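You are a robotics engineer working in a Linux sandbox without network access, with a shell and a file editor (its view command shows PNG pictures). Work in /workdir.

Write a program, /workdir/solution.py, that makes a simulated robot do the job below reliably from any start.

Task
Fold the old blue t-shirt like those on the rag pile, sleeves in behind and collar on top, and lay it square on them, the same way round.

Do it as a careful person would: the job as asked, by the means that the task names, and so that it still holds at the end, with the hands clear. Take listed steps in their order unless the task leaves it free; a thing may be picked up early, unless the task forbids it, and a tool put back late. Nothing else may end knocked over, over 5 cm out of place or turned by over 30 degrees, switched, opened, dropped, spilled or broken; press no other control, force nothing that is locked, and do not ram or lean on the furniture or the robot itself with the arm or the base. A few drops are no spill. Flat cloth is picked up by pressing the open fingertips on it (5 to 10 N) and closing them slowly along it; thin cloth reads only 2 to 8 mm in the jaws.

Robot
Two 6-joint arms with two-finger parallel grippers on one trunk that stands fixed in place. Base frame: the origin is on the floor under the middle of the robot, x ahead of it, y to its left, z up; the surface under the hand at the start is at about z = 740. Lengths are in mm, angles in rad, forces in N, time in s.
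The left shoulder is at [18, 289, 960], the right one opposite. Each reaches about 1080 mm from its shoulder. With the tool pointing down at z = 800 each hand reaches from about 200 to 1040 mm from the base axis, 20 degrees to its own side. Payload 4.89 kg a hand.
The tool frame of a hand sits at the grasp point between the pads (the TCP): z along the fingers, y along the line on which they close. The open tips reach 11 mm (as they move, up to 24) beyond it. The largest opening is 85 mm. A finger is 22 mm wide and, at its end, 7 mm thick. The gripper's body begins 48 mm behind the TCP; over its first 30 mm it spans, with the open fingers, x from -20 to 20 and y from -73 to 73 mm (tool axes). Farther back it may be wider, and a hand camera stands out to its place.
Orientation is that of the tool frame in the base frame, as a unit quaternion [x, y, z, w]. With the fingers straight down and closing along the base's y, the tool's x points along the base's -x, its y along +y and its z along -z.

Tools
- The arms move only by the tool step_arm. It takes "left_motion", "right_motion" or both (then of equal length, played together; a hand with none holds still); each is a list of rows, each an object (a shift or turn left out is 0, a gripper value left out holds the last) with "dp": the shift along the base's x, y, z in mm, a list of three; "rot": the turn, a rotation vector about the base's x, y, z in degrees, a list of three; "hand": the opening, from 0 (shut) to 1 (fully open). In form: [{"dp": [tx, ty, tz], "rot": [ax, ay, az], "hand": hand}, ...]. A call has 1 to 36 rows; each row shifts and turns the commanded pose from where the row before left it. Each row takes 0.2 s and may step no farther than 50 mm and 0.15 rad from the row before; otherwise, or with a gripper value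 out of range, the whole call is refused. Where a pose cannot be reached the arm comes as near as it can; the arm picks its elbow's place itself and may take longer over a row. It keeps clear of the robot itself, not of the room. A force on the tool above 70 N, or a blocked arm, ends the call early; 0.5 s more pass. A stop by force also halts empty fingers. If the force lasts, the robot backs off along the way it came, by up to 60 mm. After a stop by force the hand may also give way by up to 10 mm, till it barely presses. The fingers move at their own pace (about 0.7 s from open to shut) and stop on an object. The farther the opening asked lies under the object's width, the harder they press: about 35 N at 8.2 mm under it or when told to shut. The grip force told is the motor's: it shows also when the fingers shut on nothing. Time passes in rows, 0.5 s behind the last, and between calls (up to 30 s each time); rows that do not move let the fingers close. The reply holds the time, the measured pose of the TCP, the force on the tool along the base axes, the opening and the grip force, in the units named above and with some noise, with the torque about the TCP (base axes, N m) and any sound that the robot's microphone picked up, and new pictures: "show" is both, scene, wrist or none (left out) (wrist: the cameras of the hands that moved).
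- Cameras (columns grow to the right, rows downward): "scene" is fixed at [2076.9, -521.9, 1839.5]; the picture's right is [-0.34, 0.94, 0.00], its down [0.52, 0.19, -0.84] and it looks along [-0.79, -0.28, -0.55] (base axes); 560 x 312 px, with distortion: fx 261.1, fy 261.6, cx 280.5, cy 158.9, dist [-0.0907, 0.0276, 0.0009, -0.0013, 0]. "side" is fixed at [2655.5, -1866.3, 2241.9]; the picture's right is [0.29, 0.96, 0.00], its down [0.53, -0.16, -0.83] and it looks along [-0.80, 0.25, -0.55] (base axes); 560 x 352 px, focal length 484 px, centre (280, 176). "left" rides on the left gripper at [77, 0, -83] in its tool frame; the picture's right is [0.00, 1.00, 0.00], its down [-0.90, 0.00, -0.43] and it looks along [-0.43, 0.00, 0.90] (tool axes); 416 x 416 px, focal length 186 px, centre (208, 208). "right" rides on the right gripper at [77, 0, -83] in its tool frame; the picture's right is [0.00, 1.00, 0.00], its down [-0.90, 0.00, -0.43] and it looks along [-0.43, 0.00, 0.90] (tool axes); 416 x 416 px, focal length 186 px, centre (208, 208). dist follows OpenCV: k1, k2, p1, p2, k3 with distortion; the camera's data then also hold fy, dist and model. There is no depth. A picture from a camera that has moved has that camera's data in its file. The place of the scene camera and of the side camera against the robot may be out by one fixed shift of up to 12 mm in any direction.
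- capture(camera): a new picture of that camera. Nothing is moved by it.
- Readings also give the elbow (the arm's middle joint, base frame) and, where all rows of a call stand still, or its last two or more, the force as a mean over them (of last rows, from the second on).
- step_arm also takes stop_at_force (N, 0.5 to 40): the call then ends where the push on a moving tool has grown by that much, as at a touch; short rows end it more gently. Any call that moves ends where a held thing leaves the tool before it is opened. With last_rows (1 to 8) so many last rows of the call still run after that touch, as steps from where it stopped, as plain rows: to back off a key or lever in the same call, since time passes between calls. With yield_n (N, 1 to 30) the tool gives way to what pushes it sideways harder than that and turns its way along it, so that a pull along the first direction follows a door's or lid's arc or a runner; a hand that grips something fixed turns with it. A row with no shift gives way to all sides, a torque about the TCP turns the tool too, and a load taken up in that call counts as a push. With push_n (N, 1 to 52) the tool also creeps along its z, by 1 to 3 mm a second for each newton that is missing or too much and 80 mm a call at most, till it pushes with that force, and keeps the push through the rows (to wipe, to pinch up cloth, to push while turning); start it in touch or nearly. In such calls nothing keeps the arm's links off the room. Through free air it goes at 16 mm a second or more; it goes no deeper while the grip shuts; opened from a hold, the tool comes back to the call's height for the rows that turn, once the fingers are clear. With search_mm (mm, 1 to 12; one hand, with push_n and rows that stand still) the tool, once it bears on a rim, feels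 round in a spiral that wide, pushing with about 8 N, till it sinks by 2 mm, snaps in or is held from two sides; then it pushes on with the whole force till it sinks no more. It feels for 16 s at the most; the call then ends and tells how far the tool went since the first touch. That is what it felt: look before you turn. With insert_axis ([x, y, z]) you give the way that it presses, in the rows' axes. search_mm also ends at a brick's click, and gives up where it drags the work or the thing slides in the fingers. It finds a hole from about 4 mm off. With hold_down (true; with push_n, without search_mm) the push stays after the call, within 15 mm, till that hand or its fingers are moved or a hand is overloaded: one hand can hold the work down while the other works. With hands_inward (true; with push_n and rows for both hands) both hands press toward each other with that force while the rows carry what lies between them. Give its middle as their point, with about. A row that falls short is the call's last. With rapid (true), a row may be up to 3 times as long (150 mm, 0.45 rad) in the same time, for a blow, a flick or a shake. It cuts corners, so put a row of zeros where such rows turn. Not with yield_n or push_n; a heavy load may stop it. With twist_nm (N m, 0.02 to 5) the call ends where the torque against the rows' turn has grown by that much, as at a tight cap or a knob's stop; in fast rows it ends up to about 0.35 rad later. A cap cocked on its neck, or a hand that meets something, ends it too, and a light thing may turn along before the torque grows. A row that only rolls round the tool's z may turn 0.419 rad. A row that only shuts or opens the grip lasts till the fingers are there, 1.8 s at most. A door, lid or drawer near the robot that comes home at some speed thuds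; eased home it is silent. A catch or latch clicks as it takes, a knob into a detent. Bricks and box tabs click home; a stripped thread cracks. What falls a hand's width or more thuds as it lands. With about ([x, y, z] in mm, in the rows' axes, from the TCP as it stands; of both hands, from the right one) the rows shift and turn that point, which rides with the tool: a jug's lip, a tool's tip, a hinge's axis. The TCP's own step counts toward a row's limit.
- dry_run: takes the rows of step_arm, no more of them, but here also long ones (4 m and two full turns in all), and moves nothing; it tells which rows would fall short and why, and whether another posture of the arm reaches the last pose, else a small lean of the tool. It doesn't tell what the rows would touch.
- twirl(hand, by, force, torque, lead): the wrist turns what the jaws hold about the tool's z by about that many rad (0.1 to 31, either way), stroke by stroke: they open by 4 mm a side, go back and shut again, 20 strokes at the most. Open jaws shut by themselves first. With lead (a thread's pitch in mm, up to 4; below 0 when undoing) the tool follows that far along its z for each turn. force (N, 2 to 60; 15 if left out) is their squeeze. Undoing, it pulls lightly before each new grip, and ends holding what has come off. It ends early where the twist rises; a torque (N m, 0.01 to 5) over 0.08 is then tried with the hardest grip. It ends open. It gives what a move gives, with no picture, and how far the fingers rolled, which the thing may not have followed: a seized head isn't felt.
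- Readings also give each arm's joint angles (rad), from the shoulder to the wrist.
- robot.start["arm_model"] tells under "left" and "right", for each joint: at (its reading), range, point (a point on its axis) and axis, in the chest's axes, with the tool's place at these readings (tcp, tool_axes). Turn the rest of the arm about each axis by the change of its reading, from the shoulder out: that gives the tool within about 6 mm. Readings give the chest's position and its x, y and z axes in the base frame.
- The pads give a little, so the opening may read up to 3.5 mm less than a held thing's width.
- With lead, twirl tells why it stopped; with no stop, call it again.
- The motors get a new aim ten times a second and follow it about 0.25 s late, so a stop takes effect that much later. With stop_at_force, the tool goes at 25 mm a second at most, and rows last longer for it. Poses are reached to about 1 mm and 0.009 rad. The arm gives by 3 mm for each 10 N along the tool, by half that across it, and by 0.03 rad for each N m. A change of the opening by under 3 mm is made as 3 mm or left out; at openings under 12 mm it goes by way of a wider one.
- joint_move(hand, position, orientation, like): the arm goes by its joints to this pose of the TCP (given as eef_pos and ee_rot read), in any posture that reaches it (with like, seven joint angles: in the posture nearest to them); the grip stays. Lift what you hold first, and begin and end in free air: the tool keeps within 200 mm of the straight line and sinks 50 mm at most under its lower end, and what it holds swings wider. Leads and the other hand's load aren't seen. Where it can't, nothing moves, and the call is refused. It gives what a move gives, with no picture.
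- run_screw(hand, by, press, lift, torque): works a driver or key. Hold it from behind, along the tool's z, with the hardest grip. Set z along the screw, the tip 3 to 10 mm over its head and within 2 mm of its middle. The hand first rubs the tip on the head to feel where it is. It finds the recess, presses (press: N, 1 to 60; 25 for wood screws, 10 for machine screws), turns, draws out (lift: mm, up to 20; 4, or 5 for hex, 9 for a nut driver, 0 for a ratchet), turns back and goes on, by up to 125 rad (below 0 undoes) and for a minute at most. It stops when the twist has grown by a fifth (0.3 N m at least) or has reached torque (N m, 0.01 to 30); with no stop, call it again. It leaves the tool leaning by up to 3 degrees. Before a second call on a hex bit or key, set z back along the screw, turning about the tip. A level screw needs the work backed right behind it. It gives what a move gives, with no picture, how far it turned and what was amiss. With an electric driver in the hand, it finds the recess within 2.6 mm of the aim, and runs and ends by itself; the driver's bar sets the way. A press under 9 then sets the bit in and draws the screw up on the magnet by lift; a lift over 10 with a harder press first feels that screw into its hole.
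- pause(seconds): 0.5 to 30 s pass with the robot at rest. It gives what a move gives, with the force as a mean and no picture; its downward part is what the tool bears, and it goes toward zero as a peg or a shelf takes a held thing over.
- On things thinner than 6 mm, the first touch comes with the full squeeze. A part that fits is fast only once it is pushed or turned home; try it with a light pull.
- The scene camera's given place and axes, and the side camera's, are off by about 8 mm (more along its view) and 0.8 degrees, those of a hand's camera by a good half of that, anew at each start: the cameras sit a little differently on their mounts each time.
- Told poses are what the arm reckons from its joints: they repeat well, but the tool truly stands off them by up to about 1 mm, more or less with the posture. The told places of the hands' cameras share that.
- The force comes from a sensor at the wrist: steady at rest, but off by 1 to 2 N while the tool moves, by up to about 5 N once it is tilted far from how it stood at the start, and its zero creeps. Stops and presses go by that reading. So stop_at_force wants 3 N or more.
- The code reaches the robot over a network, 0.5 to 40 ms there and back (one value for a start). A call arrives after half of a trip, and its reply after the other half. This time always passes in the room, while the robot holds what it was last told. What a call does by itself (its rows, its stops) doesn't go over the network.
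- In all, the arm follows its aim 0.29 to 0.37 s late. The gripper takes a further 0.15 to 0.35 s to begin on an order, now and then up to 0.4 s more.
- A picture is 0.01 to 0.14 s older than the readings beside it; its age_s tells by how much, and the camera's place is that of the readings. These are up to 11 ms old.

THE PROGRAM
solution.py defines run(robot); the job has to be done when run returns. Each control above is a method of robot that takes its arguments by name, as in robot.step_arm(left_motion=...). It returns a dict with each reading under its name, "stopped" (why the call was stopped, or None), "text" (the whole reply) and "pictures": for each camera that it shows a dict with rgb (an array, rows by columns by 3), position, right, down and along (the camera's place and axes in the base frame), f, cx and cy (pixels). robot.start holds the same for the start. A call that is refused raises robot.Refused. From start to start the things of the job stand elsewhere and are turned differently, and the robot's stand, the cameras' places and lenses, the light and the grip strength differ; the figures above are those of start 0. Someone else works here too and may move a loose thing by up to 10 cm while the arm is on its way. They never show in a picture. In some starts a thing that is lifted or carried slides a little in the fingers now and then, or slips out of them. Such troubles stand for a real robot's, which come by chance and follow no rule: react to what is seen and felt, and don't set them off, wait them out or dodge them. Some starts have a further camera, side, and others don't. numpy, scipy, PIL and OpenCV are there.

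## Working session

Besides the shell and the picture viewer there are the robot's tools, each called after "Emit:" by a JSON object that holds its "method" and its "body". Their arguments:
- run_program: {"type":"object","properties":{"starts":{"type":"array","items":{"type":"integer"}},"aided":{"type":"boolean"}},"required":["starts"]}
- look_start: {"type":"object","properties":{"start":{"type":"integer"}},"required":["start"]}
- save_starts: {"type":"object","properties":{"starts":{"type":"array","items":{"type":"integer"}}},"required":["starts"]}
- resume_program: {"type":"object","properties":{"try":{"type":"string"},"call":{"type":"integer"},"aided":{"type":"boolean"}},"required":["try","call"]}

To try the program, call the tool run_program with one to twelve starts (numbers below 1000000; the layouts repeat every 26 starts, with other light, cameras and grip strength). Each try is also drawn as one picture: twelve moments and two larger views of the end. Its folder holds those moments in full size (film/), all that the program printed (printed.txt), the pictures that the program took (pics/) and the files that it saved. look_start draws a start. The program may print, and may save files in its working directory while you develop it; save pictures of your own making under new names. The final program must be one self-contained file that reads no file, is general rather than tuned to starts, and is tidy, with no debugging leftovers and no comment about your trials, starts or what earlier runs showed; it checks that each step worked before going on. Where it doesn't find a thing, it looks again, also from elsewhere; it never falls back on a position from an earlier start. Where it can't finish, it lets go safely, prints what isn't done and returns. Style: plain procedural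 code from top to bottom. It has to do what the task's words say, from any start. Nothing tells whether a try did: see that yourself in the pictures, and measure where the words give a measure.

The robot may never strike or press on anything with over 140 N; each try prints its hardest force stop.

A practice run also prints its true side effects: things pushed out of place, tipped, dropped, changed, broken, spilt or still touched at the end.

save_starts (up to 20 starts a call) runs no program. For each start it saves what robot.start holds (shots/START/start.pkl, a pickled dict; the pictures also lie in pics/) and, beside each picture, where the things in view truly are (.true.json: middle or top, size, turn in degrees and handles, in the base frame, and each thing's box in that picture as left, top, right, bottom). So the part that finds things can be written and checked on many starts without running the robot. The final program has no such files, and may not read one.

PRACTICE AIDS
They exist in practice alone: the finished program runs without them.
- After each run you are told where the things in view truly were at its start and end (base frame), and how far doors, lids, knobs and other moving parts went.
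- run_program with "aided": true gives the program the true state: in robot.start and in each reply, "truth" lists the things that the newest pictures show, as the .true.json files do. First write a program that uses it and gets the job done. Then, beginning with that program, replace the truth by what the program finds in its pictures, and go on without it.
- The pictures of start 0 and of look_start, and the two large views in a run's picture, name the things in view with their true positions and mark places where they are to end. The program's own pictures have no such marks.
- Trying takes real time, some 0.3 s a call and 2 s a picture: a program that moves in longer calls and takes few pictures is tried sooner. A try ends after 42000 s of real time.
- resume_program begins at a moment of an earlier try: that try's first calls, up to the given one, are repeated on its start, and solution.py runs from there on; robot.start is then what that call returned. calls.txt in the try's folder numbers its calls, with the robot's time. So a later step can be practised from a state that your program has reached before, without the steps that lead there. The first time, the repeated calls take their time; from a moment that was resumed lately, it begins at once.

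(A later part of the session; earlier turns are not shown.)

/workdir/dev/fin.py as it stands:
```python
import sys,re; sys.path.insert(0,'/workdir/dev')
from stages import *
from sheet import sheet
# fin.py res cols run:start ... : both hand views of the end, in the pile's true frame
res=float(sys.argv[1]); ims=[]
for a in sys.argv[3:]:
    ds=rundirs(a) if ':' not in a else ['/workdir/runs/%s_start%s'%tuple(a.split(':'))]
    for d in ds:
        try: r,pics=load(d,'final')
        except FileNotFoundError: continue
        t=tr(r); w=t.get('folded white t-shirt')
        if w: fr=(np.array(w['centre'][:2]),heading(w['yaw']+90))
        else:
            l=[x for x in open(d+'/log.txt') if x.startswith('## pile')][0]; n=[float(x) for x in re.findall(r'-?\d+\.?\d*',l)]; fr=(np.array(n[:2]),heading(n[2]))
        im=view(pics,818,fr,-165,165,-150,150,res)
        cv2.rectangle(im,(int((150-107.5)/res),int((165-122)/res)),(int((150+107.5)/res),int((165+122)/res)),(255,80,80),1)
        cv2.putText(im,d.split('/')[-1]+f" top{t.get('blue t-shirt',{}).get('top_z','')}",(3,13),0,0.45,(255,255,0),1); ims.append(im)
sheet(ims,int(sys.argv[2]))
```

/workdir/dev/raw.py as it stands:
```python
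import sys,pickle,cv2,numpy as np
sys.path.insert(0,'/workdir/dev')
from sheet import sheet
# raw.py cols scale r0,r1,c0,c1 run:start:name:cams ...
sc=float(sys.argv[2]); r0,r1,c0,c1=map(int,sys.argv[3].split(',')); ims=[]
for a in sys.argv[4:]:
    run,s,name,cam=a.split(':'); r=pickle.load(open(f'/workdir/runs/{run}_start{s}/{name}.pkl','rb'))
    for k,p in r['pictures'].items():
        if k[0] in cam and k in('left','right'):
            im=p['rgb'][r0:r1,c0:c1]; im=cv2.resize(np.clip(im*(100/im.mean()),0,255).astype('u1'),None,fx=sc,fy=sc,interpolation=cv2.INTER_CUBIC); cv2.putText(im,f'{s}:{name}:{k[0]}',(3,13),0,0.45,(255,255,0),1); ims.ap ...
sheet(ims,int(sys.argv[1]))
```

```bash
cd /workdir; R=017; cat runs/${R}_start445/log.txt | cut -c1-500 | tail -n +2;  python3 dev/raw.py 6 1.5 110,330,100,316 $R:445:c003:lr $R:445:c004:lr $R:445:c005:lr $R:445:c007:lr $R:445:c008:lr $R:445:c009:lr; cp dev/m.png dev/m1.png; python3 dev/fin.py 0.55 3 014:445 016:445 $R:445
```

```text
1 turn_onto_pile/take t=121.7 real=223 l[433, 116, 882] F0.5 gap54.2 g0 r[419, -44, 883] F1.3 gap53.9 g0 
2 turn_onto_pile/take t=123.6 real=231 l[430, 113, 769] F1.2 gap54.2 g0 r[422, -41, 768] F1.0 gap53.9 g0 
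3 turn_onto_pile/take t=124.9 real=250 l[430, 113, 767] F3.1 gap54.2 g0 r[422, -41, 767] F6.6 gap54.2 g2 
4 turn_onto_pile/take t=128.3 real=324 l[449, 111, 770] F9.2 gap8.4 g31 r[441, -43, 768] F8.0 gap6.5 g21 
5 turn_onto_pile/carry t=131.1 real=388 l[594, 98, 1038] F-1.0 gap7.1 g27 r[580, -54, 1037] F-0.9 gap6.5 g19 
6 turn_onto_pile/carry t=134.9 real=461 l[381, -325, 995] F0.0 gap7.1 g28 r[375, -478, 995] F0.5 gap6.5 g19 
7 turn_onto_pile/carry t=137.8 real=534 l[600, -332, 845] F4.3 gap7.8 g29 r[594, -487, 842] F1.7 gap6.5 g20 
8 turn_onto_pile/let_go t=139.8 real=579 l[599, -332, 845] F0.3 gap26.4 g0 r[594, -487, 842] F0.1 gap26.4 g0 
9 turn_onto_pile/let_go t=141.3 real=605 l[658, -331, 847] F0.3 gap26.4 g0 r[655, -489, 845] F0.5 gap26.4 g0 
10 turn_onto_pile/let_go t=143.0 real=622 l[652, -324, 958] F-0.4 gap26.4 g0 r[653, -491, 955] F-0.2 gap26.4 g0 
11 _run/look_at_shirt t=144.8 real=625 l[616, -244, 1134] F-0.1 gap85.2 g0 r[620, -468, 1133] F-0.7 gap85.2 g0 
## final [-127.6 -108. ] [121.2 118.7] {'name': 'blue t-shirt', 'centre': [518.0, -403.0, 814.0], 'corners': [[405.0, -496.0, 825.0], [631.0, -510.0, 812.0], [649.0, -314.0, 810.0], [430.0, -293.0, 825.0]], 'top_z': 838.0, 'own_corners': [[650.0, -364.0, 820.0], [623.0, -462.0, 823.0], [538.0, -360.0, 810.0], [521.0, -447.0, 819.0]], 'lies_open': 0.28, 'neck': [622.0, -411.0, 814.0]}
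```

View /workdir/dev/m1.png

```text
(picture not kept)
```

View /workdir/dev/m.png

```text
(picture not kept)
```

```bash
cd /workdir; cp dev/p2.py dev/p2_017.py; sed -n '/^def fit_flat/,/^class Trouble/p;/^def look_at_shirt/,/^# ---.*taking/p' dev/p2.py | head -5; sed -n '/^def close_outline/,$p' dev/p2.py
```

```text
def fit_flat(line, frame):
    """The frame of the spread shirt, and how far its outline is at worst from that of a flat shirt."""
    model, tree = ring(shirt_shape(), 6), cKDTree(line)
    frame = frame[0] + line.mean(0) - to_base(frame, model).mean(0), frame[1]
    for _ in range(25):
def close_outline(pic, z):
    """Those points of the shirt's outline that a close picture shows."""
    mask, seen = blue_mask([pic], z)
    if not mask.any():
        raise Trouble("the shirt is not where it was")
    line = outline(mask)
    return line[ndimage.binary_erosion(seen, iterations=3)[tuple(((line - MAP_AT) / CELL).round().astype(int).T)]]


def on_edge(line, grip):
    """The grip, moved along its normal onto the outline."""
    out, side = to_frame((grip["point"], grip["normal"]), line).T
    near = (np.abs(side) < 11) & (np.abs(out) < 22)
    if near.sum() < 12:
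        raise Trouble("the shirt's edge is not where it was")
    return dict(grip, point=grip["point"] + np.percentile(out[near], 70) * grip["normal"])


def corner_near(line, point, direction, radius):
    """The outline's farthest point in a direction, near a given point."""
    near = line[np.linalg.norm(line - point, axis=1) < radius]
    if len(near) > 20:
        out = near @ direction
        corner = near[out > out.max() - 1.5].mean(0) + 1.5 * direction
        if np.linalg.norm(corner - point) < radius - 10:
            return corner
    raise Trouble("the shirt's corner is not where it was")


def on_corner(line, grip):
    return dict(grip, point=corner_near(line, grip["point"], grip["normal"], 45))


def on_hem_corner(line, grip):
    """The grip, moved onto the side seam next to the hem's corner, however that lies."""
    along = grip["along"]
    corner = corner_near(line, grip["point"], unit(along + grip["normal"]), 110)
    rays = line[np.abs(np.linalg.norm(line - corner, axis=1) - 50) < 5] - corner
    seam = unit(rays[rays @ along < np.min(rays @ along) + 12].mean(0))
    normal = across(seam) * np.sign(across(seam) @ grip["normal"])
    return on_edge(line, dict(grip, point=corner + 17 * seam, normal=normal, yaw=yaw_for(normal, grip["yaw"])))


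def holds(hand):
    return state["reply"][hand + "_finger_gap"] > 0.7


def take(robot, grips, z=BENCH + 3):
    """Look closely at the grips, press the fingertips down there and shut the outer finger onto the inner one."""
    grips = {hand: lean_to_reach(hand, g) for hand, g in grips.items()}
    pics = go_over(robot, {hand: grip_pose(g, 120) for hand, g in grips.items()}, {h: opening(g) for h, g in grips.items()}, "wrist")
    for pic in pics:
        if pic["hand"] in grips:
            grip = grips[pic["hand"]]
            grips[pic["hand"]] = lean_to_reach(pic["hand"], grip.get("find", on_edge)(close_outline(pic, z), grip))
    move(robot, {hand: [grip_pose(g, 45), grip_pose(g)] for hand, g in grips.items()}, step=30)
    step_arms(robot, {hand: [{}, {}, {}] for hand in grips}, push_n=7, show=P["show"])
    step_arms(robot, {hand: shutting(g) for hand, g in grips.items()}, show=P["show"])
    if not all(map(holds, grips)):
        raise Trouble("the fingers shut on nothing")
    return grips


def carry(robot, paths, step=35):
    move(robot, paths, {hand: 0 for hand in paths}, step, P["show"])
    if not all(map(holds, paths)):
        raise Trouble("the shirt slipped out of the fingers")


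def let_go(robot, ways, gap=30, sweep=0, level=None):
    """Open, stroke the cloth's edge out flat along the given ways, and draw the fingers back."""
    step_arms(robot, {hand: [{"hand": gap / 85}] for hand in ways}, show=P["show"])
    paths = {}
    for hand, way in ways.items():
        stroke = [in_reach(hand, shifted(pose_now(hand), [*(way * sweep * t), 0])) for t in (0.3, 1)]
        if level is not None:
            stroke = [resting_on(p, level, gap) for p in stroke]
        back = shifted(stroke[-1], -40 * pointing(stroke[-1]))
        paths[hand] = stroke + [in_reach(hand, p) for p in (back, shifted(back, [0, 0, 70]))]
    if P["show"] != "none":
        move(robot, {h: p[:2] for h, p in paths.items()}, step=20, show="wrist")
        paths = {h: p[2:] for h, p in paths.items()}
    move(robot, paths, step=20 if P["show"] == "none" else 30, show=P["show"])


def fold_path(hand, grip, point, normal, height, lean, over=0):
    """Poses that lay the gripped edge over onto a point, to face along normal there, with the cloth hanging slack."""
    start = pose_now(hand)
    end = point - normal * grip["bite"]
    way, radius = unit(end - start[:2]), np.linalg.norm(end - start[:2]) / 2
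    yaw = yaw_for(normal, start[3])
    path = []
    for t, x, h in ((0.25, 0.42, 0.57), (0.5, 1, 1), (0.75, 1.57, 0.57), (1, 2, 0)):
        extra = over * (1 - abs(2 * t - 1))
        path.append(in_reach(hand, pose(start[:2] + way * (radius * x + extra * min(x, 2 - x)), start[2] + (radius + extra) * h + height * t,
                                        start[3] + (yaw - start[3]) * t, start[4:] - way * lean * max(0, t - 0.25) / 0.75)))
    return path


# ---------------------------------------------------------------- the job

P = dict(tip_bite=24, hem_bite=20, side_lean=25, side_sweep=20, side_over=0, half=100, low=13, show="none",
         half_bite=40, half_tilt=(6, 6), apart=8, half_lean=30, half_sweep=60, half_gap=26, half_short=18, end_bite=47, end_tilt=(13, 26), end_apart=2, end_level=20, end_sweep=60, end_gap=26, end_low=16, end_drag=30,
         end_lean=0, spread_bite=30)


def choose_place(pile):
    """Where to spread the shirt: on the bench, clear of the pile, and with its hem as near to both arms as may be."""
    shape, tree = ring(shirt_shape(), 15), cKDTree(pile["line"])
    best = None
    for x in range(int(max(400, state["near"] + 18)), 560, 10):
        for y in range(20, 260, 8):
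            for turn in range(0, -15, -2):
                frame = np.array([x, y], float), heading(turn)
                pts = to_base(frame, shape)
                hem = to_base(frame, [HEM[0], 0])
                cost = hem[0] + 0.6 * abs(hem[1]) + 0.1 * y + 1.5 * abs(turn)
                if (best is None or cost < best[0]) and pts[:, 0].min() > state["near"] + 12 and tree.query(pts)[0].min() > 32 \
                        and not (np.abs(to_frame(pile["frame"], pts)).max(1) < 100).any() \
                        and all(slack(hand, laying_path(frame, hand)[-1]) > 0 for hand in SIDE):
                    best = cost, frame
    if best is None:
        raise Trouble("there is no room to spread the shirt")
    return best[1]


def laying_path(frame, hand):
    """From high over the hem's place down to the shoulder's, drawing the hanging shirt toward the robot."""
    side = SIDE[hand]
    return [pose(to_base(frame, [u, 180 * side]), BENCH + h, bearing(frame[1]) - 90 * side, frame[1] * lean)
            for u, h, lean in ((477, 458, 45), (503, 425, 50), (278, 175, 50), (128, 45, 50), (78, 15, 50))]


def spread(robot, line, frame):
    """Lift the shirt by the upper edges of its sleeves and lay it down on its front."""
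    tips = find_sleeves(line)
    if tips is None:
        raise Trouble("the sleeves were not found")
    grips = []
    for tip, way in zip(tips, (1, -1)):
        i = tip + way * 110
        normal = -across(unit(line[(i + 20) % len(line)] - line[(i - 20) % len(line)]))
        grips.append((line[i % len(line)], normal))
    grips.sort(key=lambda g: -g[0][1])
    take(robot, {hand: edge_grip(*g, P["spread_bite"], -90 * side) for (hand, side), g in zip(SIDE.items(), grips)})
    paths = {}
    for hand, side in SIDE.items():
        raised = pose(to_base(frame, [250, 160 * side]), BENCH + 290, bearing(frame[1]) - 90 * side)
        paths[hand] = [shifted(pose_now(hand), [0, 0, 45])] + [in_reach(hand, p) for p in [raised] + laying_path(frame, hand)]
    carry(robot, {hand: path[:3] for hand, path in paths.items()}, 40)
    carry(robot, {hand: path[3:] for hand, path in paths.items()})
    let_go(robot, {hand: -frame[1] for hand in SIDE}, 34)


def fold_side(robot, frame, hand):
    """Fold one side over the back: first the sleeve by its tip, then the hem's corner."""
    side = SIDE[hand]
    outward = side * across(frame[1])

    def place(p, mirrored=False):
        return to_base(frame, [p[0], side * (2 * P["half"] + 6 - p[1] if mirrored else p[1])])

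    tip_normal = unit(outward - 0.2 * frame[1])
    sleeve = dict(edge_grip(place(SLEEVE_TIP), tip_normal, P["tip_bite"], 0), find=on_corner)
    hem = dict(edge_grip(place(HEM - [35, 0]), outward, P["hem_bite"], 0), find=on_hem_corner, along=frame[1])
    for grip, point, normal in ((sleeve, place(SLEEVE_TIP, True), unit(-outward - 0.2 * frame[1])), (hem, place(HEM - [17, 0], True), -outward)):
        grip = take(robot, {hand: grip})[hand]
        carry(robot, {hand: fold_path(hand, grip, point, normal, P["low"], P["side_lean"])}, 30)
        let_go(robot, {hand: -outward}, 28, P["side_sweep"])


def end_grips(frame, u, way, bite, tilt, apart):
    """Grips on an end of the folded shirt, near its corners, with the wrists leaning apart."""
    return {hand: edge_grip(to_base(frame, [u, 76 * side]), way * frame[1], bite, -90 * side, apart, tilt) for hand, side in SIDE.items()}


def fold_half(robot, frame, length):
    """Fold the hem onto the collar."""
    grips = take(robot, end_grips(frame, length - 8, 1, P["half_bite"], P["half_tilt"], P["apart"]), BENCH + 4)
    paths = {hand: fold_path(hand, grips[hand], to_base(frame, [P["half_short"], 76 * side]), -frame[1], 20, P["half_lean"])
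             for hand, side in SIDE.items()}
    carry(robot, {hand: path[:2] for hand, path in paths.items()})
    carry(robot, {hand: path[2:] for hand, path in paths.items()})
    let_go(robot, {hand: -frame[1] for hand in SIDE}, P["half_gap"], P["half_sweep"])


def turn_onto_pile(robot, frame, length, pile):
    """Lift the folded shirt by its open end and draw it over the pile, so that it comes to lie collar up."""
    take(robot, end_grips(frame, 4, -1, P["end_bite"], P["end_tilt"], P["end_apart"]), BENCH + 6)
    bite = P["end_bite"] + 6
    hang, end, top = length - bite, length / 2 - bite, pile["top"]
    paths = {}
    for hand, side in SIDE.items():
        def at(where, u, z, lean=0):
            return in_reach(hand, pose(to_base(where, [u, 76 * side]), z, bearing(where[1]) - 90 * side,
                                       -P["end_apart"] * side * across(where[1]) - lean * where[1]))
        first = -length / 2 - P["end_drag"]
        paths[hand] = [at(frame, bite + 0.4 * hang, BENCH + 0.55 * hang), at(frame, bite + 0.7 * hang, top + hang + 25),
                       at(pile["frame"], first, top + hang + 25), at(pile["frame"], first, top + hang - 20),
                       at(pile["frame"], first + 0.4 * hang, top + 0.75 * hang),
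                       at(pile["frame"], end - 0.25 * hang, top + 0.3 * hang, P["end_lean"] / 2),
                       resting_on(at(pile["frame"], end, top, P["end_lean"]), top + P["end_low"], 6)]
    carry(robot, {hand: path[:2] for hand, path in paths.items()})
    carry(robot, {hand: path[2:4] for hand, path in paths.items()})
    carry(robot, {hand: path[4:] for hand, path in paths.items()}, 28)
    let_go(robot, {hand: pile["frame"][1] for hand in SIDE}, P["end_gap"], P["end_sweep"], top + P["end_level"])


def run(robot):
    state.update(reply=robot.start, mount={hand: np.zeros(6) for hand in SIDE}, wood={}, near=0)
    pics = survey(robot)
    pile = look_at_pile(robot, np.array([580.0, -370.0]))
    place = choose_place(pile)
    note("pile", pile["frame"], pile["top"], state["collar"], "near", state["near"], "place", place)
    spread(robot, look_at_shirt(robot, 0, BENCH + 3), place)
    frame, misfit = fit_flat(look_at_shirt(robot, place[0][1], BENCH + 3), place)
    note("flat", frame, misfit)
    for hand in SIDE:
        fold_side(robot, frame, hand)
    frame, length, width = square_up(look_at_shirt(robot, frame[0][1], BENCH + 6), frame)
    note("strip", frame, length, width)
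    fold_half(robot, frame, length)
    frame, length, width = square_up(look_at_shirt(robot, frame[0][1], BENCH + 10), frame)
    note("packet", frame, length, width)
    turn_onto_pile(robot, frame, length, pile)
    line = look_at_shirt(robot, pile["frame"][0][1] + 50, pile["top"] + 10)
    note("final", to_frame(pile["frame"], line).min(0), to_frame(pile["frame"], line).max(0))
```

```bash
cd /workdir; python3 dev/raw.py 2 5 110,250,130,300 017:445:c011:lr; cat dev/t5.py | head -40
```

```text
import sys,pickle,json,glob,time
exec(open('/workdir/dev/p1.py').read())
sys.path.insert(0,'/workdir/dev')
from sheet import sheet
np.set_printoptions(precision=1,suppress=True,linewidth=200)
def reset(): state.update(mount={h:np.zeros(6) for h in SIDE},wood={},near=0)
def loadpics(s): return [dict(pickle.load(open(f'runs/008_start{s}/s{k}.pkl','rb'))['pictures'][h],hand=h) for k in range(4) for h in SIDE]
def truth(s): return {t['name']:t for f in glob.glob(f'shots/{s%26}/pics/*.true.json') for t in json.load(open(f))['things']}
ST=[1,2,5,6,7,8,9,11,15,18,20,24]
def draw(pics,z,box=(250,900,-600,400),sc=1):
    acc=np.zeros((*MAP_SIZE,3),'u1'); near=np.full(MAP_SIZE,np.inf)
    for p in pics:
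        rgb,seen=top_view(p,z); a=np.linalg.norm(map_xy()-p['position'][:2],axis=-1); b=seen&(a<near); acc[b]=rgb[b]; near[b]=a[b]
    return acc
def dot(im,p,c,r=1):
    q=(np.array(p)-MAP_AT)/CELL; cv2.circle(im,(int(round(q[1])),int(round(q[0]))),r,c,-1 if r<3 else 1)
def cut(im,x0,x1,y0,y1): return im[int((x0-150)/2):int((x1-150)/2),int((y0+850)/2):int((y1+850)/2)]
if __name__=='__main__':
  ims=[];L={}
  for s in ST:
    reset(); pics=loadpics(s); T=truth(s); t=time.time()
    learn_wood(pics[2:]); calibrate(pics); state['near']=near_edge(pics)
    m,seen=blue_mask(pics[4:8],743); line=outline(m); L[s]=line
    back, ahead = np.roll(line, 50, 0) - line, np.roll(line, -50, 0) - line
    angle = np.degrees(np.arctan2(ahead[:, 0] * back[:, 1] - ahead[:, 1] * back[:, 0], (ahead * back).sum(1))) % 360
    corners = np.flatnonzero((angle == ndimage.minimum_filter1d(angle, 61, mode="wrap")) & (angle < 125))
    oc=np.array(T['blue t-shirt']['own_corners'])[:,:2]
    iL,iR=[corners[np.linalg.norm(line[corners]-oc[k],axis=1).argmin()] for k in(3,2)]
    print(s,np.round(list(state['wood'].values()),2).ravel().tolist()[::2].__repr__()[:0],'near',state['near'],round(time.time()-t,1),line[iL]-oc[3],line[iR]-oc[2],(iL-iR)%len(line),len(line),[(('L' if i==iL else 'R' if i==iR else ''),int(angle[i]),straight_run(line,i,-1),straight_run(line,i,1)) for i in corners])
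    im=draw(pics[4:8],743)
    for q in line[::6]: dot(im,q,(255,0,0))
    for i in corners: dot(im,line[i],(0,255,0),5)
    c=np.array(T['blue t-shirt']['centre']); ims.append(cv2.resize(cut(im,c[0]//2*2-220,c[0]//2*2+220,c[1]//2*2-250,c[1]//2*2+290),None,fx=1.3,fy=1.3))
  sheet(ims,4); pickle.dump(L,open('dev/lines.pkl','wb'))
```

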